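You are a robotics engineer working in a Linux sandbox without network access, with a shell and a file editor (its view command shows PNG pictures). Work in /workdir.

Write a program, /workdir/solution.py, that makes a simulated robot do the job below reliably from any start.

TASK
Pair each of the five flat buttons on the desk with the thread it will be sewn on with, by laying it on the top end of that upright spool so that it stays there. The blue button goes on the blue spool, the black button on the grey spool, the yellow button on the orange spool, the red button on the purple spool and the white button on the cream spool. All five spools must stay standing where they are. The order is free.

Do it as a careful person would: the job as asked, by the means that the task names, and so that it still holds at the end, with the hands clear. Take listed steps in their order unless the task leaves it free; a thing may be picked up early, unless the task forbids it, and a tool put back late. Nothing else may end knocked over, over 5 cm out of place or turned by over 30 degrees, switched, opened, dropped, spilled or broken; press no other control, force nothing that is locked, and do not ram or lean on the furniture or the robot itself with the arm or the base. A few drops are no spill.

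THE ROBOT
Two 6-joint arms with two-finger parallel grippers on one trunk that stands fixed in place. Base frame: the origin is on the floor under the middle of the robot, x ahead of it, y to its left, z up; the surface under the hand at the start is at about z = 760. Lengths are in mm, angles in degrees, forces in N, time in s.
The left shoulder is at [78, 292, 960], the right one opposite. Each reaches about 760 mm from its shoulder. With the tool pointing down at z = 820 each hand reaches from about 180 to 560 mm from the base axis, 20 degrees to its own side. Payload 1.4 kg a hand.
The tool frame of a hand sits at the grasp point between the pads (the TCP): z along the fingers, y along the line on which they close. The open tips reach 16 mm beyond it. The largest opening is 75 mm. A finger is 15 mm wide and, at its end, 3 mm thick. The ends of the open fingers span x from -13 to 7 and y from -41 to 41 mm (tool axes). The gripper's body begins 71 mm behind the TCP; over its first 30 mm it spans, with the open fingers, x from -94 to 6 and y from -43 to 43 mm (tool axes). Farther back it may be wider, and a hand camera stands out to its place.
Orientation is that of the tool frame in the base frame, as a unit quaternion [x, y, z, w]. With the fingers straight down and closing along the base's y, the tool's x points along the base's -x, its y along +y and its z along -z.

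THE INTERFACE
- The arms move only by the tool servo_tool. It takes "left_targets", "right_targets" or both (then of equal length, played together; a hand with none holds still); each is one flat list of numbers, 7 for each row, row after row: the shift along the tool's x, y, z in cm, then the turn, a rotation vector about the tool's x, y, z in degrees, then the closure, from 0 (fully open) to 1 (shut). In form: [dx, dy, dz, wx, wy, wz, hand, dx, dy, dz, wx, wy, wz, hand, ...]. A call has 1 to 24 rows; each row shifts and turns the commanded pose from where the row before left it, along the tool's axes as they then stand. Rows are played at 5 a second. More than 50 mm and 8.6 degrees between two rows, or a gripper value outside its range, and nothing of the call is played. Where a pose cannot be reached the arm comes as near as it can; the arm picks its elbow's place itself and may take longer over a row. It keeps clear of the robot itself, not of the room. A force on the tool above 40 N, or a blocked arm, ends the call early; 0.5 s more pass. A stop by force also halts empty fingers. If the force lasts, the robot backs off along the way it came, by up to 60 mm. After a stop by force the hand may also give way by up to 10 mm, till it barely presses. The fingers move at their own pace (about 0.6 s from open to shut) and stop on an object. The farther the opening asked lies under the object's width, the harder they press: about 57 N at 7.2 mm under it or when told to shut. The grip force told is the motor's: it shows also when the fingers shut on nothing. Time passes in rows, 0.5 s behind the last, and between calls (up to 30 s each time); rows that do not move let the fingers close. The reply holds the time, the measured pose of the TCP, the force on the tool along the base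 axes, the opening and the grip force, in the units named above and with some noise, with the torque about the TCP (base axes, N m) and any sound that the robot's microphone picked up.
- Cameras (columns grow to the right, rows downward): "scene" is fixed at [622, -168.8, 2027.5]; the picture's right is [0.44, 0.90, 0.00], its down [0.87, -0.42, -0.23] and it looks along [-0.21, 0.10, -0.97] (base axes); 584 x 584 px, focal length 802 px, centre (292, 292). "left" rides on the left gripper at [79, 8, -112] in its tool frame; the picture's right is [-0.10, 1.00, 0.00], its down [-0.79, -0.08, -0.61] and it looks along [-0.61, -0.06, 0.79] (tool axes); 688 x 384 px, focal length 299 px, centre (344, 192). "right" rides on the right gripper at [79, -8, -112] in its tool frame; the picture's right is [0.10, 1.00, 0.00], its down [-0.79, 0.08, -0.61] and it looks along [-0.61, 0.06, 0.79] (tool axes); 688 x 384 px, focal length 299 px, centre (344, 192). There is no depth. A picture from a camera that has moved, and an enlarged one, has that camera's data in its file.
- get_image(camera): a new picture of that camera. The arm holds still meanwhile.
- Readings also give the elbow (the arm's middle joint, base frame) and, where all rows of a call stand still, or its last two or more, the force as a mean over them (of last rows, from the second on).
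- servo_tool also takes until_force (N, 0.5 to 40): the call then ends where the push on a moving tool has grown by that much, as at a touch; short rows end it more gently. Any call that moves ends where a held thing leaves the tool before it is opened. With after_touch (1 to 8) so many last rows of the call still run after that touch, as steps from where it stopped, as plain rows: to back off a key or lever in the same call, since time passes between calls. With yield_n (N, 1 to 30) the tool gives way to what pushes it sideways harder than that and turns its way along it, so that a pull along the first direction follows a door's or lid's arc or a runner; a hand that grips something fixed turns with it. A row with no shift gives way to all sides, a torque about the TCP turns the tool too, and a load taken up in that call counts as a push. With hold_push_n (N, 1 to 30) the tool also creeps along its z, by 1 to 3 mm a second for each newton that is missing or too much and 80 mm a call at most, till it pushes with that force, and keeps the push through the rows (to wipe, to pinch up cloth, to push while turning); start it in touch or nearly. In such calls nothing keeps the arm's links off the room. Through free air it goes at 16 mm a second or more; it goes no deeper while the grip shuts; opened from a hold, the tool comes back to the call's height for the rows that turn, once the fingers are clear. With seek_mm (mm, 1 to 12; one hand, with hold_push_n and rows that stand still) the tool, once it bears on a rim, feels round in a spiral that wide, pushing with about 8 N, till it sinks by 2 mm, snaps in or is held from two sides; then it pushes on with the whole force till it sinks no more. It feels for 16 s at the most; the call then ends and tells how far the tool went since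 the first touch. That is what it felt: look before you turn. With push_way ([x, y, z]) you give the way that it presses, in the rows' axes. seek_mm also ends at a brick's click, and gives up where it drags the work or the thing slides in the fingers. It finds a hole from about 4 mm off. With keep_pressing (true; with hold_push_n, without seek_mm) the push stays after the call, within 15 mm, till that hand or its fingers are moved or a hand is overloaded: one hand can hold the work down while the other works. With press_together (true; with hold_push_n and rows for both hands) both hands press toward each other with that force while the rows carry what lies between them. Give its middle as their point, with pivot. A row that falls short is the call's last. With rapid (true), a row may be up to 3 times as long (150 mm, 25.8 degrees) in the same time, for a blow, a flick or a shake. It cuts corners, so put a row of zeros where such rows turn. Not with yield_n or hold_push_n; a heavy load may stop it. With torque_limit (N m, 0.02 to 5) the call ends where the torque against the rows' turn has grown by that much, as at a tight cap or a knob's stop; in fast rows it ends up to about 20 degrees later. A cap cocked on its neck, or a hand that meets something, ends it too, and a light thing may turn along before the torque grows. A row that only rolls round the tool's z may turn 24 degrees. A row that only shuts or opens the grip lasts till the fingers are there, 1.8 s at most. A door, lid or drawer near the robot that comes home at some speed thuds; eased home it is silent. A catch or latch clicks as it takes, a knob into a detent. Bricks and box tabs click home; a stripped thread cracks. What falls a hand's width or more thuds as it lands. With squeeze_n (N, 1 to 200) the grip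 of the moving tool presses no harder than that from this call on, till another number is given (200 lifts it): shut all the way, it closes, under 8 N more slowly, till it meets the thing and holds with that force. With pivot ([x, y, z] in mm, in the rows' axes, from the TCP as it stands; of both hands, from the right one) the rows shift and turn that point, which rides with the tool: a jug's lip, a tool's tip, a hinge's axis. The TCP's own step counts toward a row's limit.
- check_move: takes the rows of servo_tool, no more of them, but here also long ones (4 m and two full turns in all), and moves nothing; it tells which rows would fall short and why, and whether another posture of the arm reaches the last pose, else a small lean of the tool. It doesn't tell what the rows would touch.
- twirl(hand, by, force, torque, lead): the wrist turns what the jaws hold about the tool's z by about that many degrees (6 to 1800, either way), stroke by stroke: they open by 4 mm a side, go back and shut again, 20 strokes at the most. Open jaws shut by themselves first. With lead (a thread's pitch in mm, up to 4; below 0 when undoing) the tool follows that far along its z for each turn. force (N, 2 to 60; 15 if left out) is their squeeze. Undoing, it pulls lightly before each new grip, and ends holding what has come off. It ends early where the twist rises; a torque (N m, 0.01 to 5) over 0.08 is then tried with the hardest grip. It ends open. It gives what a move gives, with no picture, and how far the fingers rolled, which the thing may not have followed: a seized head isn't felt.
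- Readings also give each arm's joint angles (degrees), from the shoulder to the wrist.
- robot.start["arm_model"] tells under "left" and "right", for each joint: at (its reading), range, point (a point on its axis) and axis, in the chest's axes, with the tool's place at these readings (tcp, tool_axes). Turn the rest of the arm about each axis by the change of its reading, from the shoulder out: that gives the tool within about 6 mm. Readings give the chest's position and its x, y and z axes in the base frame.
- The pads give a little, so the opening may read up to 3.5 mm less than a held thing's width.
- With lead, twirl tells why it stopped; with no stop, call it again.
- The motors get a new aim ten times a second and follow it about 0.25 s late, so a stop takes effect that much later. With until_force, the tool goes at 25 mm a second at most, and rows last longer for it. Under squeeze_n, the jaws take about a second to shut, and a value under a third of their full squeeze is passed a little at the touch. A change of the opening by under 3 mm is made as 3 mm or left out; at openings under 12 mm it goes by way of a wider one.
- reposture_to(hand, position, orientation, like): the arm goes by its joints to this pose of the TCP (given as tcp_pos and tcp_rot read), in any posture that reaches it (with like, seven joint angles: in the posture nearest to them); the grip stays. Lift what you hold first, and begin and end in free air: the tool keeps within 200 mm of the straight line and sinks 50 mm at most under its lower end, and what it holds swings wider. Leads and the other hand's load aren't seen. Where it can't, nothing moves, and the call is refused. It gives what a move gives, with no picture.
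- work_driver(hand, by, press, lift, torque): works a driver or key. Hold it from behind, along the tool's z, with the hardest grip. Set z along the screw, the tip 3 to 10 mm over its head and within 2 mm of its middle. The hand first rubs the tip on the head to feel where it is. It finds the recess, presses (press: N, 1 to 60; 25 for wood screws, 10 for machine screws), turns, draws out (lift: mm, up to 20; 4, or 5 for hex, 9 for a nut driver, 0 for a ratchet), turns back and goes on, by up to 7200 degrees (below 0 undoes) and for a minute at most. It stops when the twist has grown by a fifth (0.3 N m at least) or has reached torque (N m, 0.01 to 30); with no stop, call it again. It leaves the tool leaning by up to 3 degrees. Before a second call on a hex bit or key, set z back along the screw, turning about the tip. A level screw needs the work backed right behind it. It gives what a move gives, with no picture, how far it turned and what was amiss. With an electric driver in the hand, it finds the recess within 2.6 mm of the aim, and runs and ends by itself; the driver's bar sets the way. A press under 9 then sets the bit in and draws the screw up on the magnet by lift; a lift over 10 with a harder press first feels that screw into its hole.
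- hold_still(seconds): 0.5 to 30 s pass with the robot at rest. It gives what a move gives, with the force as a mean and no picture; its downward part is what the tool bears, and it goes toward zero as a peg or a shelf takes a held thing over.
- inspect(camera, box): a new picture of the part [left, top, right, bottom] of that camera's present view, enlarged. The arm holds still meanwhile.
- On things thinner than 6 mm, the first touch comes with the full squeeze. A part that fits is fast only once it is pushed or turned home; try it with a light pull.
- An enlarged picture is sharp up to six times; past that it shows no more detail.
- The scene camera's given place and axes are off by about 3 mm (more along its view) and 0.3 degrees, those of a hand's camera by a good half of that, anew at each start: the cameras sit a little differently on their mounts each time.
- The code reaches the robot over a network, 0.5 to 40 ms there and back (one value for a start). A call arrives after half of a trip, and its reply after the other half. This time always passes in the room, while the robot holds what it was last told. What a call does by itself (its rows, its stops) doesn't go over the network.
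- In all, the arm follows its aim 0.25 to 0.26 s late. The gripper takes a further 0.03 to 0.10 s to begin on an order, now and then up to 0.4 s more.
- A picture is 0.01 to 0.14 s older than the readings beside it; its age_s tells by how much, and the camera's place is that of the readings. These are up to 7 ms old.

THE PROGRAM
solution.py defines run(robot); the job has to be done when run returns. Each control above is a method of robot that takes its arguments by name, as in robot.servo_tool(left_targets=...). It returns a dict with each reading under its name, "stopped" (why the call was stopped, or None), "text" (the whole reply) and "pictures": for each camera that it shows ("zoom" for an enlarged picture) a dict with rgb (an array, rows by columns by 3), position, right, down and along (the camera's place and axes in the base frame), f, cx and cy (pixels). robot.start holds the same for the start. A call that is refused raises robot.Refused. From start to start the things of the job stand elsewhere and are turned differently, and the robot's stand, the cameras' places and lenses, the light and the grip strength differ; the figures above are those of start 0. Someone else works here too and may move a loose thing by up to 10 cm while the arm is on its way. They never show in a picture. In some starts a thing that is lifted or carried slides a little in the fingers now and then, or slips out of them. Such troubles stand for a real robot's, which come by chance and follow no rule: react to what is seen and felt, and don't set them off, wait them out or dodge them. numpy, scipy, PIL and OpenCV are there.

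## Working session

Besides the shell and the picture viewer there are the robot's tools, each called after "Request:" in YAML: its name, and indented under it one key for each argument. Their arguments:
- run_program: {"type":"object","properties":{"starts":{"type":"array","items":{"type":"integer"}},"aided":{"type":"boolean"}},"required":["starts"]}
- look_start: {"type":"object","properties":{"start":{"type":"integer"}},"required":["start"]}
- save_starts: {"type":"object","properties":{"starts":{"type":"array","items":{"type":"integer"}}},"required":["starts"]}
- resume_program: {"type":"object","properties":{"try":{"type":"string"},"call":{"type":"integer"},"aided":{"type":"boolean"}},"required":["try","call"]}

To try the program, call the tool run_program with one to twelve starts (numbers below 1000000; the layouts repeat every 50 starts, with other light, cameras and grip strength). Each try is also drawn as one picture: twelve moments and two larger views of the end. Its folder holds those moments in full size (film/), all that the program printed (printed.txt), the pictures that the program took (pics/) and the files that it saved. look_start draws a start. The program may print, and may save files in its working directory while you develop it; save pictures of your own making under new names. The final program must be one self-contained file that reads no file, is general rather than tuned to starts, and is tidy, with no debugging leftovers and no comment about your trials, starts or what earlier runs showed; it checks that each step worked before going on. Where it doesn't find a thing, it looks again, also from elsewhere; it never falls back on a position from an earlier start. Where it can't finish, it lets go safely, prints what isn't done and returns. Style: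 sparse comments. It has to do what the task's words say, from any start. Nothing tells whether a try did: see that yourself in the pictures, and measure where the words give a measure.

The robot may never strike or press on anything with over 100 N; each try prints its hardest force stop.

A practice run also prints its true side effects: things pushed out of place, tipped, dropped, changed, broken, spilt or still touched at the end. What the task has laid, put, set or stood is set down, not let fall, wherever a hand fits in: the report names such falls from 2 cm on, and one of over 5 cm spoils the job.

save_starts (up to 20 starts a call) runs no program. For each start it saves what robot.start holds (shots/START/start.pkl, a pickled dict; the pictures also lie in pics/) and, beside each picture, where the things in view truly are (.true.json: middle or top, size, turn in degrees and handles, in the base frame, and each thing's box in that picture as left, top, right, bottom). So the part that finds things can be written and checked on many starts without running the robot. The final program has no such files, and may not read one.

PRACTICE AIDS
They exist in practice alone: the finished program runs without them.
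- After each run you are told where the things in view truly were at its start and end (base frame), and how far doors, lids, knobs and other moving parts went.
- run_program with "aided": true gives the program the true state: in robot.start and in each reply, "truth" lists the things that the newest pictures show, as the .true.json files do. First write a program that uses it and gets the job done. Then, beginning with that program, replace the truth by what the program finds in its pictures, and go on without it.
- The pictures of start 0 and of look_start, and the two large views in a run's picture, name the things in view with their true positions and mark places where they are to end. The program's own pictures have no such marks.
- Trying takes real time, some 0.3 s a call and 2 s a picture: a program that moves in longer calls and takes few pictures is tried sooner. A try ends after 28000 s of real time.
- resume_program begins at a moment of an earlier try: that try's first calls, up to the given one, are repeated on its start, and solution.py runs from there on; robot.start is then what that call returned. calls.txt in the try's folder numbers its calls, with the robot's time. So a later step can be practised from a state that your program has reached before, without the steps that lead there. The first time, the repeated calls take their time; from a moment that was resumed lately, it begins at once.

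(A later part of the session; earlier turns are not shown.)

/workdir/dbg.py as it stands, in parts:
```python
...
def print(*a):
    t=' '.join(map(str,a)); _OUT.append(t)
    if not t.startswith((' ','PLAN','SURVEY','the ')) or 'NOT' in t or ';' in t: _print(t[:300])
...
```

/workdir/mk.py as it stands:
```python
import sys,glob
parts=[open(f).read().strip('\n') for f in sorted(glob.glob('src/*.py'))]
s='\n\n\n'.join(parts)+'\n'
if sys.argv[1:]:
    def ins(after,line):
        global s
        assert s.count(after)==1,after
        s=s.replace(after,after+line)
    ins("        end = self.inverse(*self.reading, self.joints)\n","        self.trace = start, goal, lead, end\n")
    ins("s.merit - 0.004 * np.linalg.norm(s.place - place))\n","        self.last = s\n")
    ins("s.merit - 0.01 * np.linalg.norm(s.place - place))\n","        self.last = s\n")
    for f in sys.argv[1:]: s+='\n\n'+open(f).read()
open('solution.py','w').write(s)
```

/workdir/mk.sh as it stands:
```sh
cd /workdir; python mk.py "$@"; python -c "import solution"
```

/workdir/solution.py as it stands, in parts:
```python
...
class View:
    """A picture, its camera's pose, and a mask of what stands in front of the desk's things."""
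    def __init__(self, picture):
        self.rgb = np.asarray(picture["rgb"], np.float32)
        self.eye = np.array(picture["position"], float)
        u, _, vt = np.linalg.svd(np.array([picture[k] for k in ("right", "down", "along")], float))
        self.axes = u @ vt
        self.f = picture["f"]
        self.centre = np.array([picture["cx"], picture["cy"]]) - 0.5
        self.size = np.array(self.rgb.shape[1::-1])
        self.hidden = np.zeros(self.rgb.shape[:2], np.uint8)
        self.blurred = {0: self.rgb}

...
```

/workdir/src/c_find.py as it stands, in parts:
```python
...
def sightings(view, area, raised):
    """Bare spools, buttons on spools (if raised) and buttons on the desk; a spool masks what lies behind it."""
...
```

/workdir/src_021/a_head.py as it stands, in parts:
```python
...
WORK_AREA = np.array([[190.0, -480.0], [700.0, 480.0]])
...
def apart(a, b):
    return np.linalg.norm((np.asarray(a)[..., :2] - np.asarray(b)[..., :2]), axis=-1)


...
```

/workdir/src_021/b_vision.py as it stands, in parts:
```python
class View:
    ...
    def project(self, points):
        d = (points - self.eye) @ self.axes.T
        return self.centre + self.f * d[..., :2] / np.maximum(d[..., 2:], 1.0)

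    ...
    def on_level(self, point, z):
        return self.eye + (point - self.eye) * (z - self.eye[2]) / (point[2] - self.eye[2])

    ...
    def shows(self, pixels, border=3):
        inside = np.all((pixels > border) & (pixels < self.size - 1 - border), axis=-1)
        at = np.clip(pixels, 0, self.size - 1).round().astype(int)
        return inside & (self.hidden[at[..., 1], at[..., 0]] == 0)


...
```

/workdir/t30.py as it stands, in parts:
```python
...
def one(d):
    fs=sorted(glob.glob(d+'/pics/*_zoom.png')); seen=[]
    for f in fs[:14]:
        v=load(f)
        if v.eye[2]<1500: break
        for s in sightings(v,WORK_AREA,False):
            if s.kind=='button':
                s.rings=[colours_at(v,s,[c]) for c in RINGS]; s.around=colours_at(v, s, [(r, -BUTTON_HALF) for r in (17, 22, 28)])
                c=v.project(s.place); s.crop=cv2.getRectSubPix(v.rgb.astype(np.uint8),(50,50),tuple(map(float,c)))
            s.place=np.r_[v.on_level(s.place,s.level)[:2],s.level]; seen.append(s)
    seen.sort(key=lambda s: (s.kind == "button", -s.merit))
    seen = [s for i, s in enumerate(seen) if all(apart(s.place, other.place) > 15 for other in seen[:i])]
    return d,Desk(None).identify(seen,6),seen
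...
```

Request:
run_program:
  starts: [47,3,11,36]
  aided: true

```text
start 47: the program ran to its end; ended at 319 s after 341 calls; force stops 0; side effects: none; picture: runs/023_start47/film.png
truly, at the start (base frame, mm): button middle [386.0, -273.0, 762.0], turned 103.0 degrees; thread spool middle [493.0, -260.0, 789.0], turned 130.0 degrees; button middle [384.0, -126.0, 762.0], turned 178.0 degrees; thread spool middle [494.0, -121.0, 789.0], turned -106.0 degrees; button middle [460.0, -91.0, 762.0], turned -94.0 degrees; thread spool middle [541.0, 4.0, 789.0], turned -54.0 degrees; button middle [393.0, 83.0, 762.0], turned 95.0 degrees; thread spool middle [504.0, 94.0, 789.0], turned -29.0 degrees; button middle [472.0, 263.0, 762.0], turned -155.0 degrees; thread spool middle [513.0, 149.0, 789.0], turned 82.0 degrees; sewing thread middle [635.0, -318.0, 760.0]; pair of shorts middle [717.0, -96.0, 766.0], its own corners [[639.0, 37.0, 761.0], [625.0, 41.0, 761.0], [655.0, -321.0, 762.0], [605.0, -198.0, 762.0]], 56% lying open; wrist strap middle [626.0, -480.0, 762.0]
truly, at the end (base frame, mm): button middle [493.0, -260.0, 820.0], turned 107.0 degrees; thread spool middle [493.0, -260.0, 789.0], turned 130.0 degrees; button middle [493.0, -121.0, 820.0], turned 173.0 degrees; thread spool middle [494.0, -121.0, 789.0], turned -106.0 degrees; button middle [541.0, 3.0, 820.0], turned -78.0 degrees; thread spool middle [541.0, 4.0, 789.0], turned -54.0 degrees; button middle [504.0, 94.0, 820.0], turned 99.0 degrees; thread spool middle [504.0, 94.0, 789.0], turned -29.0 degrees; button middle [512.0, 148.0, 820.0], turned -163.0 degrees; thread spool middle [513.0, 149.0, 789.0], turned 82.0 degrees; wrist strap middle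 [626.0, -480.0, 762.0]
blue button: the blue button has moved
end real 377 t 313.4

start 3: the program ran to its end; ended at 342 s after 350 calls; force stops 0; side effects: none; picture: runs/023_start3/film.png
truly, at the start (base frame, mm): button middle [474.0, -359.0, 762.0], turned 33.0 degrees; thread spool middle [582.0, -303.0, 789.0], turned -125.0 degrees; button middle [491.0, -233.0, 762.0], turned -8.0 degrees; thread spool middle [551.0, -177.0, 789.0], turned 91.0 degrees; button middle [487.0, -155.0, 762.0], turned 164.0 degrees; thread spool middle [581.0, -76.0, 789.0], turned 101.0 degrees; button middle [416.0, 15.0, 762.0], turned -165.0 degrees; thread spool middle [517.0, 47.0, 789.0], turned -163.0 degrees; button middle [476.0, 169.0, 762.0], turned 27.0 degrees; thread spool middle [536.0, 129.0, 789.0], turned 77.0 degrees; sewing thread middle [685.0, -368.0, 760.0]; wrist strap middle [676.0, -530.0, 762.0]
truly, at the end (base frame, mm): button middle [583.0, -303.0, 820.0], turned 37.0 degrees; thread spool middle [582.0, -303.0, 789.0], turned -125.0 degrees; button middle [551.0, -177.0, 820.0], turned 4.0 degrees; thread spool middle [551.0, -177.0, 789.0], turned 91.0 degrees; button middle [580.0, -76.0, 820.0], turned 180.0 degrees; thread spool middle [581.0, -76.0, 789.0], turned 101.0 degrees; button middle [519.0, 47.0, 820.0], turned -159.0 degrees; thread spool middle [517.0, 47.0, 789.0], turned -163.0 degrees; button middle [537.0, 128.0, 820.0], turned 26.0 degrees; thread spool middle [536.0, 129.0, 789.0], turned 77.0 degrees
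end real 388 t 335.4

start 11: the program ran to its end; ended at 338 s after 359 calls; force stops 0; side effects: none; picture: runs/023_start11/film.png
truly, at the start (base frame, mm): button middle [301.0, -269.0, 762.0], turned 23.0 degrees; thread spool middle [476.0, -248.0, 789.0], turned 109.0 degrees; button middle [375.0, -166.0, 762.0], turned -175.0 degrees; thread spool middle [486.0, -158.0, 789.0], turned 141.0 degrees; button middle [313.0, -108.0, 762.0], turned 136.0 degrees; thread spool middle [498.0, -69.0, 789.0], turned -54.0 degrees; button middle [292.0, 105.0, 762.0], turned 134.0 degrees; thread spool middle [398.0, 134.0, 789.0], turned 132.0 degrees; button middle [348.0, 278.0, 762.0], turned 106.0 degrees; thread spool middle [412.0, 249.0, 789.0], turned 157.0 degrees; sewing thread middle [585.0, -318.0, 760.0]; pair of shorts middle [667.0, -96.0, 766.0], its own corners [[589.0, 37.0, 761.0], [575.0, 41.0, 761.0], [605.0, -321.0, 762.0], [555.0, -198.0, 762.0]], 56% lying open; wrist strap middle [576.0, -480.0, 762.0]
truly, at the end (base frame, mm): button middle [476.0, -248.0, 820.0], turned 23.0 degrees; thread spool middle [476.0, -248.0, 789.0], turned 109.0 degrees; button middle [486.0, -158.0, 820.0], turned -178.0 degrees; thread spool middle [486.0, -158.0, 789.0], turned 141.0 degrees; button middle [498.0, -70.0, 820.0], turned 121.0 degrees; thread spool middle [498.0, -69.0, 789.0], turned -54.0 degrees; button middle [398.0, 133.0, 820.0], turned 142.0 degrees; thread spool middle [398.0, 134.0, 789.0], turned 132.0 degrees; button middle [413.0, 249.0, 820.0], turned 113.0 degrees; thread spool middle [412.0, 249.0, 789.0], turned 157.0 degrees; wrist strap middle [576.0, -480.0, 762.0]; charging cable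 plug middle [625.0, -498.0, 763.0], turned -54.0 degrees
black button: the black button has moved
end real 401 t 331.3

start 36: the program ran to its end; ended at 303 s after 317 calls; force stops 0; side effects: none; picture: runs/023_start36/film.png
truly, at the start (base frame, mm): button middle [393.0, -332.0, 762.0], turned 138.0 degrees; thread spool middle [510.0, -260.0, 789.0], turned -90.0 degrees; button middle [309.0, -156.0, 762.0], turned -160.0 degrees; thread spool middle [515.0, -191.0, 789.0], turned -155.0 degrees; button middle [442.0, -119.0, 762.0], turned -147.0 degrees; thread spool middle [549.0, -89.0, 789.0], turned 98.0 degrees; button middle [326.0, 60.0, 762.0], turned -166.0 degrees; thread spool middle [505.0, 84.0, 789.0], turned 122.0 degrees; button middle [448.0, 151.0, 762.0], turned 73.0 degrees; thread spool middle [520.0, 147.0, 789.0], turned 144.0 degrees; wrist strap middle [626.0, -480.0, 762.0]; charging cable plug middle [675.0, -498.0, 763.0], turned -54.0 degrees
truly, at the end (base frame, mm): button middle [509.0, -259.0, 820.0], turned 144.0 degrees; thread spool middle [510.0, -260.0, 789.0], turned -90.0 degrees; button middle [515.0, -192.0, 820.0], turned -172.0 degrees; thread spool middle [515.0, -191.0, 789.0], turned -155.0 degrees; button middle [550.0, -89.0, 820.0], turned -147.0 degrees; thread spool middle [549.0, -89.0, 789.0], turned 98.0 degrees; button middle [506.0, 84.0, 820.0], turned -157.0 degrees; thread spool middle [505.0, 84.0, 789.0], turned 122.0 degrees; button middle [519.0, 148.0, 820.0], turned 74.0 degrees; thread spool middle [520.0, 147.0, 789.0], turned 144.0 degrees
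black button: what seemed to be the black button is the yellow one
end real 338 t 300.3
```

```bash
cd /workdir && for s in 47 3 11 36; do echo == $s; grep -E "^(PLAN|SURVEY|[a-z]+ button:|the )|    seen (black|white|yellow) " runs/023_start$s/log.txt | cut -c1-150 | awk '!/^PLAN/ || !p[$2 $3]++' | sed -E 's/lean.*col/col/' | head -24; done
```

```text
== 47
    seen black button [ 389.  -122.5  761.9] col[45 -2 -7]
    seen yellow button [465.  -87.6 761.9] col[52  7 16]
    seen white button [477.6 267.8 761.9] col[50 -3 -6]
SURVEY lost set() paired [] real 21
PLAN blue right 12 3 real 22
blue button: the blue button has moved
    seen black button [ 389.  -122.5  761.9] col[45 -2 -6]
    seen yellow button [465.  -87.6 761.9] col[52  6 17]
    seen white button [477.6 267.8 761.9] col[51 -3 -7]
SURVEY lost set() paired [] real 54
PLAN black right 12 17 real 55
    seen yellow button [465.  -87.6 761.9] col[52  6 17]
    seen black button [ 498.  -118.1  819.9] col[62 -3 -6]
    seen white button [477.6 267.8 761.9] col[50 -3 -6]
SURVEY lost set() paired ['black'] real 112
PLAN yellow left 36 -34 real 115
    seen black button [ 498.  -118.1  819.9] col[62 -3 -6]
    seen white button [477.6 267.8 761.9] col[49 -3 -6]
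    seen yellow button [546.3   7.2 819.9] col[50 -4 -8]
SURVEY lost set() paired ['black', 'yellow'] real 182
PLAN red left 18 -19 real 183
    seen black button [ 498.  -118.1  819.9] col[62 -3 -6]
    seen white button [477.6 267.8 761.9] col[51 -3 -6]
    seen yellow button [546.6   6.9 819.9] col[50 -4 -8]
== 3
    seen black button [ 485.8 -157.7  761.9] col[50 -4 -8]
    seen white button [476.1 165.8 761.9] col[54 -4 -8]
    seen yellow button [ 489.9 -235.9  761.9] col[62 -3 -6]
SURVEY lost set() paired [] real 22
PLAN blue right 18 -5 real 22
    seen black button [ 485.8 -157.7  761.9] col[50 -4 -8]
    seen white button [476.1 165.8 761.9] col[53 -4 -8]
    seen yellow button [ 489.9 -235.9  761.9] col[62 -3 -6]
SURVEY lost set() paired ['blue'] real 105
PLAN black right 18 -5 real 106
    seen yellow button [ 485.8 -157.7  761.9] col[50 -4 -8]
    seen white button [476.1 165.7 761.9] col[53 -4 -8]
    seen black button [ 551.2 -179.3  819.9] col[62 -3 -6]
SURVEY lost set() paired ['blue', 'black'] real 176
PLAN yellow right 30 11 real 179
    seen white button [476.1 165.8 761.9] col[53 -4 -8]
    seen yellow button [579.5 -78.6 819.9] col[50 -4 -8]
    seen black button [ 551.2 -179.3  819.9] col[62 -3 -6]
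SURVEY lost set() paired ['blue', 'black', 'yellow'] real 253
PLAN red left 18 -23 real 255
    seen white button [476.1 165.8 761.9] col[52 -4 -7]
    seen yellow button [579.5 -78.7 819.9] col[50 -4 -8]
    seen black button [ 551.2 -179.3  819.9] col[62 -3 -6]
SURVEY lost set() paired ['blue', 'black', 'yellow', 'red'] real 323
== 11
    seen white button [348.5 281.  761.9] col[56 -4 -6]
    seen black button [ 312.5 -106.4  761.9] col[50 -4 -8]
    seen yellow button [ 375.1 -164.2  761.9] col[62 -3 -6]
SURVEY lost set() paired [] real 21
PLAN blue right 12 5 real 21
    seen white button [348.5 281.  761.9] col[56 -4 -6]
    seen black button [ 312.5 -106.4  761.9] col[50 -4 -8]
    seen yellow button [ 375.2 -164.1  761.9] col[62 -3 -6]
SURVEY lost set() paired ['blue'] real 82
PLAN black right 12 22 real 83
black button: the black button has moved
    seen white button [348.5 281.  761.9] col[56 -3 -7]
    seen black button [ 312.5 -106.4  761.9] col[50 -4 -8]
    seen yellow button [ 375.1 -164.2  761.9] col[62 -3 -6]
SURVEY lost set() paired ['blue'] real 112
PLAN yellow right 18 14 real 113
    seen white button [348.5 281.  761.9] col[56 -4 -6]
    seen yellow button [498.1 -68.4 819.9] col[50 -4 -8]
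    seen black button [ 375.2 -164.1  761.9] col[62 -3 -6]
SURVEY lost set() paired ['blue', 'yellow'] real 178
PLAN red left 12 -24 real 179
    seen white button [348.5 281.  761.9] col[56 -4 -6]
    seen yellow button [498.2 -68.1 819.9] col[ 53  13 159]
    seen black button [ 375.1 -164.1  761.9] col[62 -3 -6]
== 36
    seen black button [ 444.5 -120.6  761.9] col[50 -4 -8]
    seen white button [451.5 150.1 761.9] col[57 -4 -7]
    seen yellow button [ 311.4 -157.5  761.9] col[62 -3 -6]
SURVEY lost set() paired [] real 14
PLAN blue right 12 -3 real 14
    seen black button [ 444.5 -120.6  761.9] col[50 -4 -8]
    seen white button [451.4 149.4 761.9] col[57 -4 -7]
    seen yellow button [ 311.4 -157.5  761.9] col[62 -3 -6]
SURVEY lost set() paired ['blue'] real 67
PLAN black right 12 15 real 68
black button: what seemed to be the black button is the yellow one
    seen yellow button [ 444.5 -120.6  761.9] col[50 -4 -8]
    seen white button [451.5 150.1 761.9] col[56 -3 -7]
    seen black button [ 311.4 -157.5  761.9] col[62 -3 -6]
SURVEY lost set() paired ['blue'] real 93
PLAN yellow right 24 15 real 94
    seen yellow button [552.5 -91.1 819.9] col[50 -4 -8]
    seen white button [451.5 150.1 761.9] col[57 -4 -7]
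    seen black button [ 311.4 -157.5  761.9] col[62 -3 -6]
SURVEY lost set() paired ['blue', 'yellow'] real 151
PLAN red left 18 -25 real 152
    seen yellow button [552.5 -91.1 819.9] col[50 -4 -8]
    seen white button [451.5 150.1 761.9] col[57 -4 -7]
    seen black button [ 311.4 -157.5  761.9] col[62 -3 -6]
```

```bash
cd /workdir && sh mk.sh && md5sum solution.py && rm -rf src_024 && cp -r src src_024 && ls runs | sed 's/.*start//' | sort -n | uniq | tr '\n' ' '
```

```text
3084cb94333fbfc35ab17c5609d55db9  solution.py
0 1 2 3 4 5 6 7 8 9 10 11 12 13 14 15 16 17 18 19 20 21 22 23 24 25 26 27 28 29 30 31 32 33 34 35 36 37 38 39 40 41 42 43 44 45 46 47 48 49 52 54 56 59 60 62 66 67 68 70 72 73 77 79 
```

Request:
run_program:
  starts: [147,149,100,101,102,103,104,105,106,107,108,109]

```text
start 147: the program ran to its end; ended at 355 s after 370 calls; force stops 0; side effects: none; picture: runs/024_start147/film.png
truly, at the start (base frame, mm): button middle [386.0, -273.0, 762.0], turned 103.0 degrees; thread spool middle [493.0, -260.0, 789.0], turned 130.0 degrees; button middle [384.0, -126.0, 762.0], turned 178.0 degrees; thread spool middle [494.0, -121.0, 789.0], turned -106.0 degrees; button middle [460.0, -91.0, 762.0], turned -94.0 degrees; thread spool middle [541.0, 4.0, 789.0], turned -54.0 degrees; button middle [393.0, 83.0, 762.0], turned 95.0 degrees; thread spool middle [504.0, 94.0, 789.0], turned -29.0 degrees; button middle [472.0, 263.0, 762.0], turned -155.0 degrees; thread spool middle [513.0, 149.0, 789.0], turned 82.0 degrees; sewing thread middle [635.0, -318.0, 760.0]; pair of shorts middle [717.0, -96.0, 766.0], its own corners [[639.0, 37.0, 761.0], [625.0, 41.0, 761.0], [655.0, -321.0, 762.0], [605.0, -197.0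, 762.0]], 56% lying open; wrist strap middle [626.0, -480.0, 762.0]
truly, at the end (base frame, mm): button middle [493.0, -261.0, 820.0], turned 103.0 degrees; thread spool middle [493.0, -260.0, 789.0], turned 130.0 degrees; button middle [494.0, -122.0, 820.0], turned 173.0 degrees; thread spool middle [494.0, -121.0, 789.0], turned -106.0 degrees; button middle [543.0, 4.0, 820.0], turned -78.0 degrees; thread spool middle [541.0, 4.0, 789.0], turned -54.0 degrees; button middle [503.0, 95.0, 820.0], turned 99.0 degrees; thread spool middle [504.0, 94.0, 789.0], turned -29.0 degrees; button middle [514.0, 149.0, 820.0], turned -155.0 degrees; thread spool middle [513.0, 149.0, 789.0], turned 82.0 degrees
blue button: the blue button is not where it was
the blue button lies on the blue spool
the black button lies on the grey spool
the yellow button lies on the orange spool
the red button lies on the purple spool
the white button lies on the cream spool

start 149: the program ran to its end; ended at 358 s after 394 calls; force stops 0; side effects: none; picture: runs/024_start149/film.png
truly, at the start (base frame, mm): button middle [426.0, -317.0, 762.0], turned -96.0 degrees; thread spool middle [449.0, -276.0, 789.0], turned -133.0 degrees; button middle [415.0, -177.0, 762.0], turned 113.0 degrees; thread spool middle [473.0, -185.0, 789.0], turned -27.0 degrees; button middle [422.0, -100.0, 762.0], turned 152.0 degrees; thread spool middle [547.0, -67.0, 789.0], turned 32.0 degrees; button middle [363.0, 42.0, 762.0], turned 64.0 degrees; thread spool middle [500.0, 80.0, 789.0], turned -90.0 degrees; button middle [316.0, 224.0, 762.0], turned -21.0 degrees; thread spool middle [508.0, 147.0, 789.0], turned 176.0 degrees; sewing thread middle [635.0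, -318.0, 760.0]; pair of shorts middle [717.0, -96.0, 766.0], its own corners [[639.0, 37.0, 761.0], [625.0, 41.0, 761.0], [655.0, -321.0, 762.0], [605.0, -198.0, 762.0]], 56% lying open; wrist strap middle [626.0, -480.0, 762.0]
truly, at the end (base frame, mm): button middle [449.0, -276.0, 820.0], turned -27.0 degrees; thread spool middle [449.0, -276.0, 789.0], turned -133.0 degrees; button middle [473.0, -186.0, 820.0], turned 127.0 degrees; thread spool middle [473.0, -185.0, 789.0], turned -27.0 degrees; button middle [548.0, -67.0, 820.0], turned 153.0 degrees; thread spool middle [547.0, -67.0, 789.0], turned 32.0 degrees; button middle [500.0, 80.0, 820.0], turned 73.0 degrees; thread spool middle [500.0, 80.0, 789.0], turned -90.0 degrees; button middle [507.0, 145.0, 820.0], turned -22.0 degrees; thread spool middle [508.0, 147.0, 789.0], turned 176.0 degrees; wrist strap middle [626.0, -480.0, 762.0]
yellow button: the yellow button is not where it was
the blue button lies on the blue spool
the black button lies on the grey spool
the yellow button lies on the orange spool
the red button lies on the purple spool
the white button lies on the cream spool

start 100: the program ran to its end; ended at 277 s after 281 calls; force stops 0; side effects: none; picture: runs/024_start100/film.png
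truly, at the start (base frame, mm): button middle [438.0, -331.0, 762.0], turned -103.0 degrees; thread spool middle [536.0, -268.0, 789.0], turned -69.0 degrees; button middle [446.0, -191.0, 762.0], turned -121.0 degrees; thread spool middle [539.0, -191.0, 789.0], turned -43.0 degrees; button middle [402.0, -128.0, 762.0], turned -85.0 degrees; thread spool middle [508.0, -37.0, 789.0], turned -31.0 degrees; button middle [450.0, 100.0, 762.0], turned -90.0 degrees; thread spool middle [552.0, 100.0, 789.0], turned -23.0 degrees; button middle [361.0, 167.0, 762.0], turned -175.0 degrees; thread spool middle [472.0, 226.0, 789.0], turned -86.0 degrees; sewing thread middle [685.0, -318.0, 760.0]
truly, at the end (base frame, mm): button middle [536.0, -268.0, 820.0], turned -99.0 degrees; thread spool middle [536.0, -268.0, 789.0], turned -69.0 degrees; button middle [538.0, -191.0, 820.0], turned -122.0 degrees; thread spool middle [539.0, -191.0, 789.0], turned -43.0 degrees; button middle [507.0, -38.0, 820.0], turned -83.0 degrees; thread spool middle [508.0, -37.0, 789.0], turned -31.0 degrees; button middle [551.0, 101.0, 820.0], turned -87.0 degrees; thread spool middle [552.0, 100.0, 789.0], turned -23.0 degrees; button middle [472.0, 225.0, 820.0], turned -166.0 degrees; thread spool middle [472.0, 226.0, 789.0], turned -86.0 degrees
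the blue button lies on the blue spool
the black button lies on the grey spool
the yellow button lies on the orange spool
the red button lies on the purple spool
the white button lies on the cream spool

start 101: the program ran to its end; ended at 354 s after 358 calls; force stops 0; side effects: none; picture: runs/024_start101/film.png
truly, at the start (base frame, mm): button middle [517.0, -255.0, 762.0], turned 149.0 degrees; thread spool middle [557.0, -251.0, 789.0], turned -154.0 degrees; button middle [368.0, -188.0, 762.0], turned -144.0 degrees; thread spool middle [540.0, -162.0, 789.0], turned 139.0 degrees; button middle [463.0, -99.0, 762.0], turned -77.0 degrees; thread spool middle [584.0, -59.0, 789.0], turned -128.0 degrees; button middle [355.0, 83.0, 762.0], turned 163.0 degrees; thread spool middle [535.0, 97.0, 789.0], turned 34.0 degrees; button middle [429.0, 266.0, 762.0], turned 146.0 degrees; thread spool middle [553.0, 192.0, 789.0], turned 88.0 degrees
truly, at the end (base frame, mm): button middle [556.0, -252.0, 820.0], turned 150.0 degrees; thread spool middle [557.0, -251.0, 789.0], turned -154.0 degrees; button middle [539.0, -163.0, 820.0], turned -146.0 degrees; thread spool middle [540.0, -162.0, 789.0], turned 139.0 degrees; button middle [584.0, -59.0, 820.0], turned -70.0 degrees; thread spool middle [584.0, -59.0, 789.0], turned -128.0 degrees; button middle [535.0, 98.0, 820.0], turned 171.0 degrees; thread spool middle [535.0, 97.0, 789.0], turned 34.0 degrees; button middle [553.0, 192.0, 820.0], turned 141.0 degrees; thread spool middle [553.0, 192.0, 789.0], turned 88.0 degrees
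white button: the white button has moved
the blue button lies on the blue spool
the black button lies on the grey spool
the yellow button lies on the orange spool
the red button lies on the purple spool
the white button lies on the cream spool

start 102: the program ran to its end; ended at 277 s after 318 calls; force stops 0; side effects: none; picture: runs/024_start102/film.png
truly, at the start (base frame, mm): button middle [438.0, -200.0, 762.0], turned -135.0 degrees; thread spool middle [497.0, -212.0, 789.0], turned -44.0 degrees; button middle [447.0, -116.0, 762.0], turned 108.0 degrees; thread spool middle [509.0, -154.0, 789.0], turned -169.0 degrees; button middle [443.0, -36.0, 762.0], turned -44.0 degrees; thread spool middle [494.0, 1.0, 789.0], turned 79.0 degrees; button middle [381.0, 156.0, 762.0], turned -81.0 degrees; thread spool middle [504.0, 149.0, 789.0], turned 165.0 degrees; button middle [339.0, 297.0, 762.0], turned -95.0 degrees; thread spool middle [497.0, 268.0, 789.0], turned -151.0 degrees; sewing thread middle [635.0, -268.0, 760.0]
truly, at the end (base frame, mm): button middle [498.0, -212.0, 820.0], turned -129.0 degrees; thread spool middle [497.0, -212.0, 789.0], turned -44.0 degrees; button middle [508.0, -154.0, 820.0], turned 87.0 degrees; thread spool middle [509.0, -154.0, 789.0], turned -169.0 degrees; button middle [496.0, 0.0, 820.0], turned -44.0 degrees; thread spool middle [494.0, 1.0, 789.0], turned 79.0 degrees; button middle [505.0, 149.0, 820.0], turned -78.0 degrees; thread spool middle [504.0, 149.0, 789.0], turned 165.0 degrees; button middle [498.0, 268.0, 820.0], turned -98.0 degrees; thread spool middle [497.0, 268.0, 789.0], turned -151.0 degrees
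the blue button lies on the blue spool
the black button lies on the grey spool
the yellow button lies on the orange spool
the red button lies on the purple spool
the white button lies on the cream spool

start 103: the program ran to its end; ended at 293 s after 316 calls; force stops 0; side effects: none; picture: runs/024_start103/film.png
truly, at the start (base frame, mm): button middle [474.0, -359.0, 762.0], turned 33.0 degrees; thread spool middle [582.0, -303.0, 789.0], turned -125.0 degrees; button middle [491.0, -233.0, 762.0], turned -8.0 degrees; thread spool middle [551.0, -177.0, 789.0], turned 91.0 degrees; button middle [487.0, -155.0, 762.0], turned 164.0 degrees; thread spool middle [581.0, -76.0, 789.0], turned 101.0 degrees; button middle [416.0, 15.0, 762.0], turned -165.0 degrees; thread spool middle [517.0, 47.0, 789.0], turned -163.0 degrees; button middle [476.0, 169.0, 762.0], turned 27.0 degrees; thread spool middle [536.0, 129.0, 789.0], turned 77.0 degrees
truly, at the end (base frame, mm): button middle [581.0, -303.0, 820.0], turned 38.0 degrees; thread spool middle [582.0, -303.0, 789.0], turned -125.0 degrees; button middle [550.0, -177.0, 820.0], turned -5.0 degrees; thread spool middle [551.0, -177.0, 789.0], turned 91.0 degrees; button middle [583.0, -76.0, 820.0], turned -178.0 degrees; thread spool middle [581.0, -76.0, 789.0], turned 101.0 degrees; button middle [519.0, 47.0, 820.0], turned -159.0 degrees; thread spool middle [517.0, 47.0, 789.0], turned -163.0 degrees; button middle [535.0, 130.0, 820.0], turned 34.0 degrees; thread spool middle [536.0, 129.0, 789.0], turned 77.0 degrees
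the blue button lies on the blue spool
the black button lies on the grey spool
the yellow button lies on the orange spool
the red button lies on the purple spool
the white button lies on the cream spool

start 104: the program ran to its end; ended at 295 s after 352 calls; force stops 0; side effects: none; picture: runs/024_start104/film.png
truly, at the start (base frame, mm): button middle [444.0, -210.0, 762.0], turned 53.0 degrees; thread spool middle [479.0, -231.0, 789.0], turned 152.0 degrees; button middle [410.0, -140.0, 762.0], turned -18.0 degrees; thread spool middle [468.0, -107.0, 789.0], turned -29.0 degrees; button middle [415.0, -67.0, 762.0], turned -154.0 degrees; thread spool middle [499.0, -37.0, 789.0], turned -173.0 degrees; button middle [402.0, 118.0, 762.0], turned -76.0 degrees; thread spool middle [475.0, 148.0, 789.0], turned -128.0 degrees; button middle [433.0, 271.0, 762.0], turned 98.0 degrees; thread spool middle [466.0, 226.0, 789.0], turned -22.0 degrees; wrist strap middle [626.0, -430.0, 762.0]; pair of shorts middle [717.0, -46.0, 766.0], its own corners [[639.0, 87.0, 761.0], [625.0, 91.0, 761.0], [655.0, -271.0, 762.0], [605.0, -148.0, 762.0]], 56% lying open
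truly, at the end (base frame, mm): button middle [480.0, -233.0, 820.0], turned 91.0 degrees; thread spool middle [479.0, -231.0, 789.0], turned 152.0 degrees; button middle [467.0, -108.0, 820.0], turned -25.0 degrees; thread spool middle [468.0, -107.0, 789.0], turned -29.0 degrees; button middle [499.0, -38.0, 820.0], turned -171.0 degrees; thread spool middle [499.0, -37.0, 789.0], turned -173.0 degrees; button middle [474.0, 149.0, 820.0], turned -56.0 degrees; thread spool middle [475.0, 148.0, 789.0], turned -128.0 degrees; button middle [468.0, 225.0, 820.0], turned 123.0 degrees; thread spool middle [466.0, 226.0, 789.0], turned -22.0 degrees
the blue button lies on the blue spool
the black button lies on the grey spool
the yellow button lies on the orange spool
the red button lies on the purple spool
the white button lies on the cream spool

start 105: the program ran to its end; ended at 311 s after 335 calls; force stops 0; side effects: none; picture: runs/024_start105/film.png
truly, at the start (base frame, mm): button middle [384.0, -339.0, 762.0], turned 55.0 degrees; thread spool middle [460.0, -300.0, 789.0], turned 119.0 degrees; button middle [372.0, -179.0, 762.0], turned 43.0 degrees; thread spool middle [438.0, -220.0, 789.0], turned 7.0 degrees; button middle [376.0, -146.0, 762.0], turned 100.0 degrees; thread spool middle [488.0, -39.0, 789.0], turned -132.0 degrees; button middle [322.0, 102.0, 762.0], turned -13.0 degrees; thread spool middle [507.0, 102.0, 789.0], turned -38.0 degrees; button middle [348.0, 197.0, 762.0], turned -156.0 degrees; thread spool middle [510.0, 170.0, 789.0], turned -90.0 degrees; wrist strap middle [626.0, -480.0, 762.0]; charging cable plug middle [675.0, -498.0, 763.0], turned -54.0 degrees
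truly, at the end (base frame, mm): button middle [459.0, -299.0, 820.0], turned 51.0 degrees; thread spool middle [460.0, -300.0, 789.0], turned 119.0 degrees; button middle [437.0, -220.0, 820.0], turned -1.0 degrees; thread spool middle [438.0, -220.0, 789.0], turned 7.0 degrees; button middle [488.0, -39.0, 820.0], turned 103.0 degrees; thread spool middle [488.0, -39.0, 789.0], turned -132.0 degrees; button middle [507.0, 101.0, 820.0], turned -5.0 degrees; thread spool middle [507.0, 102.0, 789.0], turned -38.0 degrees; button middle [511.0, 170.0, 820.0], turned -153.0 degrees; thread spool middle [510.0, 170.0, 789.0], turned -90.0 degrees
the blue button lies on the blue spool
the black button lies on the grey spool
the yellow button lies on the orange spool
the red button lies on the purple spool
the white button lies on the cream spool

start 106: the program ran to its end; ended at 294 s after 356 calls; force stops 0; side effects: none; picture: runs/024_start106/film.png
truly, at the start (base frame, mm): button middle [350.0, -347.0, 762.0], turned -83.0 degrees; thread spool middle [465.0, -276.0, 789.0], turned 3.0 degrees; button middle [449.0, -202.0, 762.0], turned -173.0 degrees; thread spool middle [498.0, -232.0, 789.0], turned -91.0 degrees; button middle [446.0, -141.0, 762.0], turned -157.0 degrees; thread spool middle [545.0, -180.0, 789.0], turned -74.0 degrees; button middle [450.0, 100.0, 762.0], turned -88.0 degrees; thread spool middle [481.0, 76.0, 789.0], turned 76.0 degrees; button middle [432.0, 175.0, 762.0], turned 150.0 degrees; thread spool middle [488.0, 181.0, 789.0], turned 98.0 degrees; sewing thread middle [635.0, -318.0, 760.0]; wrist strap middle [626.0, -480.0, 762.0]; pair of shorts middle [717.0, -96.0, 766.0], its own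 corners [[639.0, 37.0, 761.0], [625.0, 41.0, 761.0], [655.0, -321.0, 762.0], [605.0, -198.0, 762.0]], 56% lying open
truly, at the end (base frame, mm): button middle [466.0, -277.0, 820.0], turned -75.0 degrees; thread spool middle [465.0, -276.0, 789.0], turned 3.0 degrees; button middle [499.0, -232.0, 820.0], turned -160.0 degrees; thread spool middle [498.0, -232.0, 789.0], turned -91.0 degrees; button middle [545.0, -181.0, 820.0], turned -162.0 degrees; thread spool middle [545.0, -180.0, 789.0], turned -74.0 degrees; button middle [481.0, 75.0, 820.0], turned -80.0 degrees; thread spool middle [481.0, 76.0, 789.0], turned 76.0 degrees; button middle [488.0, 181.0, 820.0], turned 137.0 degrees; thread spool middle [488.0, 181.0, 789.0], turned 98.0 degrees; wrist strap middle [626.0, -480.0, 762.0]
the blue button lies on the blue spool
the black button lies on the grey spool
the yellow button lies on the orange spool
the red button lies on the purple spool
the white button lies on the cream spool

start 107: the program ran to its end; ended at 305 s after 329 calls; force stops 0; side effects: none; picture: runs/024_start107/film.png
truly, at the start (base frame, mm): button middle [356.0, -203.0, 762.0], turned -125.0 degrees; thread spool middle [545.0, -197.0, 789.0], turned 153.0 degrees; button middle [419.0, -115.0, 762.0], turned 23.0 degrees; thread spool middle [529.0, -90.0, 789.0], turned -54.0 degrees; button middle [468.0, -62.0, 762.0], turned -73.0 degrees; thread spool middle [541.0, 13.0, 789.0], turned -173.0 degrees; button middle [477.0, 144.0, 762.0], turned 153.0 degrees; thread spool middle [565.0, 177.0, 789.0], turned -78.0 degrees; button middle [484.0, 325.0, 762.0], turned -177.0 degrees; thread spool middle [535.0, 246.0, 789.0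], turned 113.0 degrees; sewing thread middle [685.0, -268.0, 760.0]
truly, at the end (base frame, mm): button middle [546.0, -197.0, 820.0], turned -128.0 degrees; thread spool middle [545.0, -197.0, 789.0], turned 153.0 degrees; button middle [529.0, -90.0, 820.0], turned 21.0 degrees; thread spool middle [529.0, -90.0, 789.0], turned -54.0 degrees; button middle [543.0, 14.0, 820.0], turned -69.0 degrees; thread spool middle [541.0, 13.0, 789.0], turned -173.0 degrees; button middle [564.0, 177.0, 820.0], turned 157.0 degrees; thread spool middle [565.0, 177.0, 789.0], turned -78.0 degrees; button middle [534.0, 246.0, 820.0], turned 177.0 degrees; thread spool middle [535.0, 246.0, 789.0], turned 113.0 degrees
the blue button lies on the blue spool
the black button lies on the grey spool
the yellow button lies on the orange spool
the red button lies on the purple spool
the white button lies on the cream spool

start 108: the program ran to its end; ended at 362 s after 369 calls; force stops 0; side effects: none; picture: runs/024_start108/film.png
truly, at the start (base frame, mm): button middle [457.0, -296.0, 762.0], turned -37.0 degrees; thread spool middle [578.0, -213.0, 789.0], turned -175.0 degrees; button middle [413.0, -179.0, 762.0], turned 14.0 degrees; thread spool middle [558.0, -135.0, 789.0], turned 97.0 degrees; button middle [437.0, -106.0, 762.0], turned -87.0 degrees; thread spool middle [580.0, -63.0, 789.0], turned 130.0 degrees; button middle [494.0, 69.0, 762.0], turned -77.0 degrees; thread spool middle [543.0, 92.0, 789.0], turned 101.0 degrees; button middle [462.0, 228.0, 762.0], turned 21.0 degrees; thread spool middle [518.0, 206.0, 789.0], turned -52.0 degrees
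truly, at the end (base frame, mm): button middle [577.0, -213.0, 820.0], turned -30.0 degrees; thread spool middle [578.0, -213.0, 789.0], turned -175.0 degrees; button middle [557.0, -136.0, 820.0], turned 13.0 degrees; thread spool middle [558.0, -135.0, 789.0], turned 97.0 degrees; button middle [582.0, -63.0, 820.0], turned -89.0 degrees; thread spool middle [580.0, -63.0, 789.0], turned 130.0 degrees; button middle [543.0, 93.0, 820.0], turned -97.0 degrees; thread spool middle [543.0, 92.0, 789.0], turned 101.0 degrees; button middle [519.0, 206.0, 820.0], turned 29.0 degrees; thread spool middle [518.0, 206.0, 789.0], turned -52.0 degrees
blue button: the blue button is not where it was
the blue button lies on the blue spool
the black button lies on the grey spool
the yellow button lies on the orange spool
the red button lies on the purple spool
the white button lies on the cream spool

start 109: the program ran to its end; ended at 345 s after 356 calls; force stops 0; side effects: none; picture: runs/024_start109/film.png
truly, at the start (base frame, mm): button middle [324.0, -286.0, 762.0], turned 59.0 degrees; thread spool middle [479.0, -292.0, 789.0], turned 42.0 degrees; button middle [350.0, -173.0, 762.0], turned -14.0 degrees; thread spool middle [486.0, -204.0, 789.0], turned 36.0 degrees; button middle [402.0, -151.0, 762.0], turned -10.0 degrees; thread spool middle [539.0, -112.0, 789.0], turned 69.0 degrees; button middle [392.0, 60.0, 762.0], turned 133.0 degrees; thread spool middle [502.0, 69.0, 789.0], turned -110.0 degrees; button middle [315.0, 211.0, 762.0], turned -36.0 degrees; thread spool middle [484.0, 207.0, 789.0], turned 25.0 degrees
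truly, at the end (base frame, mm): button middle [479.0, -291.0, 820.0], turned 53.0 degrees; thread spool middle [479.0, -292.0, 789.0], turned 41.0 degrees; button middle [485.0, -204.0, 820.0], turned -20.0 degrees; thread spool middle [486.0, -204.0, 789.0], turned 36.0 degrees; button middle [539.0, -112.0, 820.0], turned -12.0 degrees; thread spool middle [539.0, -112.0, 789.0], turned 69.0 degrees; button middle [503.0, 69.0, 820.0], turned 129.0 degrees; thread spool middle [502.0, 69.0, 789.0], turned -110.0 degrees; button middle [485.0, 207.0, 820.0], turned -31.0 degrees; thread spool middle [484.0, 207.0, 789.0], turned 25.0 degrees; wrist strap middle [626.0, -480.0, 762.0]
blue button: the blue button has moved
the blue button lies on the blue spool
the black button lies on the grey spool
the yellow button lies on the orange spool
the red button lies on the purple spool
the white button lies on the cream spool
```

```bash
cd /workdir && cat > ends.py <<'E'
import cv2,numpy as np,glob,json,sys
from solution import *
def load(f):
    d=json.load(open(f[:-4]+'.json')); d['rgb']=cv2.imread(f)[:,:,::-1]; return View(d)
rows=[]
for d in sorted(glob.glob(f'runs/{sys.argv[1]}_start*')):
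    # the hand's last close view of each laid button: the last hand picture before each survey
    fs=sorted(glob.glob(d+'/pics/*_zoom.png')); hand=[json.load(open(f[:-4]+'.json'))['position'][2]<1500 for f in fs]
    last=[fs[i] for i in range(len(fs)-1) if hand[i] and not hand[i+1]]
    ims=[]
    for f in last[-7:]:
        im=cv2.imread(f)[:,152:536]; im=np.clip(im*(110/np.median(im.max(axis=2)).clip(45,255)),0,255).astype(np.uint8)
        ims.append(cv2.resize(im,(110,110),interpolation=cv2.INTER_AREA))
    ims+=[np.zeros((110,110,3),np.uint8)]*(7-len(ims))
    r=np.hstack(ims); cv2.putText(r,d.split('start')[1],(2,12),0,0.45,(255,255,255)); rows.append(r)
rows+=[np.zeros_like(rows[0])]*(len(rows)%2)
cv2.imwrite('ends.png',np.vstack([np.hstack(rows[i:i+2]) for i in range(0,len(rows),2)]))
E
python ends.py 024
```

```text
(no output)
```

View /workdir/ends.png

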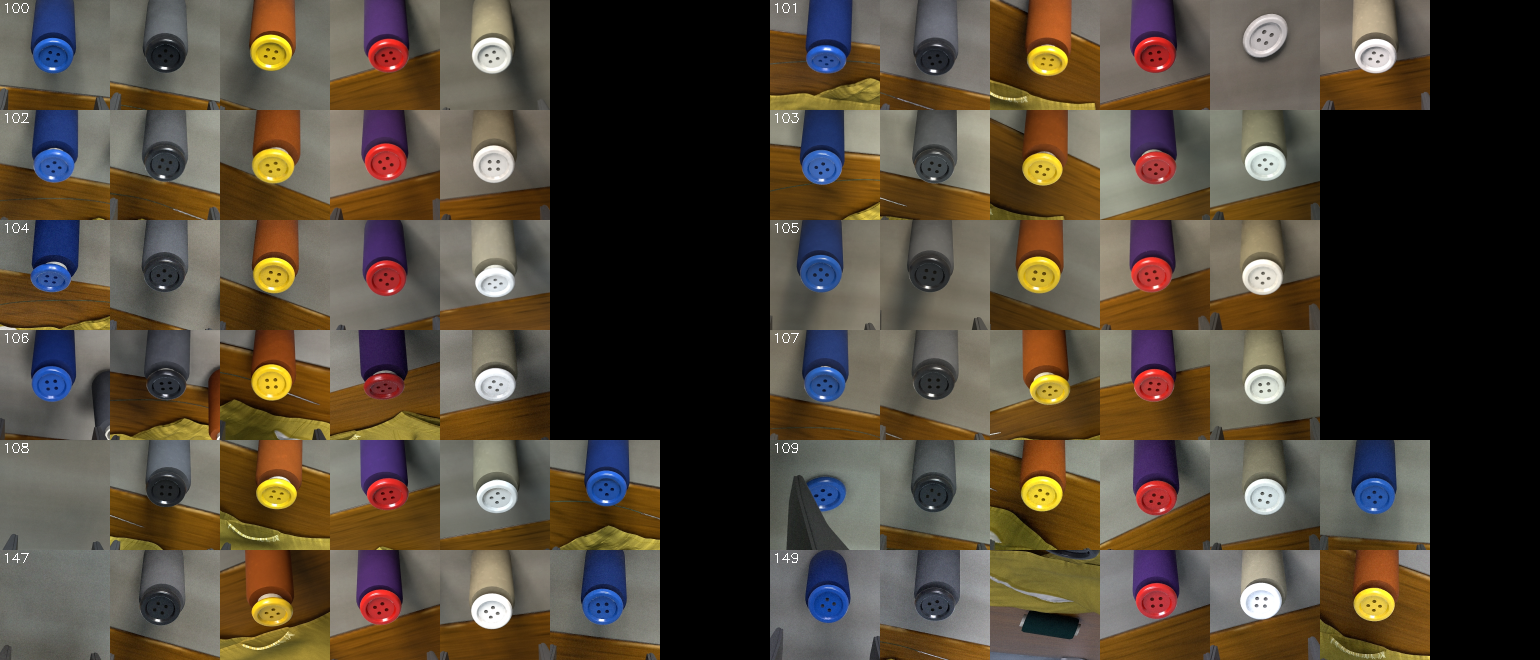

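```bash
cd /workdir && cat > t34.py <<'E'
import sys
from t30 import *
np.set_printoptions(suppress=True,precision=2,linewidth=200)
d=sys.argv[1]; P=np.array(list(map(float,sys.argv[2:4]))+[762.])
fs=sorted(glob.glob(d+'/pics/*_zoom.png'))
ims=[]
for f in fs:
    v=load(f)
    if v.eye[2]<1500: continue
    if int(os.path.basename(f)[:3])>int(sys.argv[4]): break
    S=sightings(v,WORK_AREA,False)
    for s in S:
        p=v.on_level(s.place,s.level)
        if apart(p,P)<30 or s.merit<0.5: print(os.path.basename(f),s.kind,p.round(),s.colour,round(s.merit,2),s.support,s.visible)
    if v.shows(v.project(P)) or True:
        c=v.project(P)
        if np.all((c>0)&(c<584)): ims.append(cv2.resize(cv2.getRectSubPix(v.rgb.astype(np.uint8),(120,120),tuple(map(float,c)))[:,:,::-1],(240,240)))
cv2.imwrite('v47d.png',np.hstack(ims[:6]))
E
python t34.py runs/024_start149 422 -100 190
```

```text
006_zoom.png button [ 669. -312.  762.] [ 0.38 -0.07  0.  ] 0.39 [0.66] [1.]
007_zoom.png button [ 420. -105.  762.] [0.49 0.08 0.23] 0.79 [0.98] [1.]
008_zoom.png button [ 420. -105.  762.] [0.48 0.08 0.23] 0.79 [0.98] [1.]
009_zoom.png button [ 420. -105.  762.] [0.48 0.08 0.22] 0.79 [1.] [1.]
096_zoom.png button [ 669. -312.  762.] [ 0.38 -0.07 -0.  ] 0.38 [0.69] [1.]
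097_zoom.png button [ 420. -105.  762.] [0.48 0.08 0.23] 0.79 [0.98] [1.]
098_zoom.png button [ 420. -105.  762.] [0.48 0.08 0.23] 0.8 [0.98] [1.]
099_zoom.png button [ 420. -105.  762.] [0.48 0.08 0.22] 0.78 [0.98] [1.]
```

View /workdir/v47d.png

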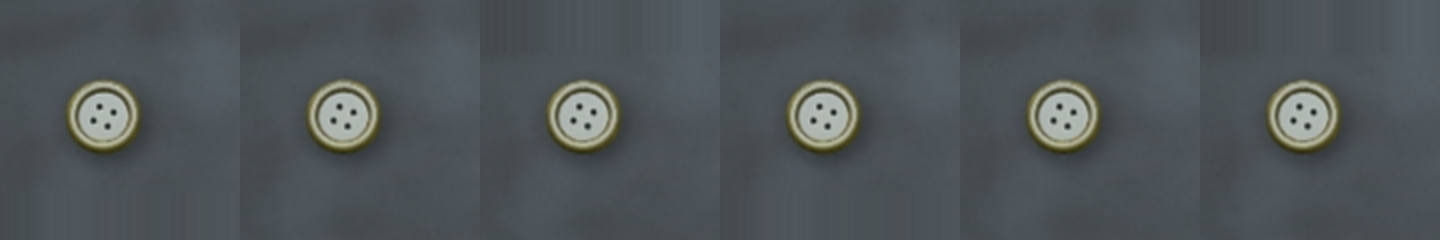

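```bash
cd /workdir && python - <<'E'
from t30 import *
np.set_printoptions(suppress=True,precision=2,linewidth=200)
d='runs/024_start149'
fs=[f for f in sorted(glob.glob(d+'/pics/*.png')) if 150<=int(os.path.basename(f)[:3])<=225]
ims=[]
for f in fs:
    v=load(f); n=os.path.basename(f)
    if v.eye[2]>1500:
        print(n,[(s.kind[0],tuple(v.on_level(s.place,s.level).round()[:2].astype(int).tolist()),s.colour.round(1).tolist(),round(float(s.merit),2)) for s in sightings(v,WORK_AREA,False) if s.kind=='button']) if int(n[:3])<200 else 0
    else:
        im=cv2.resize(cv2.imread(f),(430,240)); cv2.putText(im,n+str(v.eye.round()),(2,14),0,0.5,(255,255,255)); ims.append(im)
ims=ims[-12:]; ims+=[np.zeros_like(ims[0])]*(-len(ims)%4)
cv2.imwrite('v47b.png',np.vstack([np.hstack(ims[i:i+4]) for i in range(0,len(ims),4)]))
E
```

```text
199_zoom.png []
```

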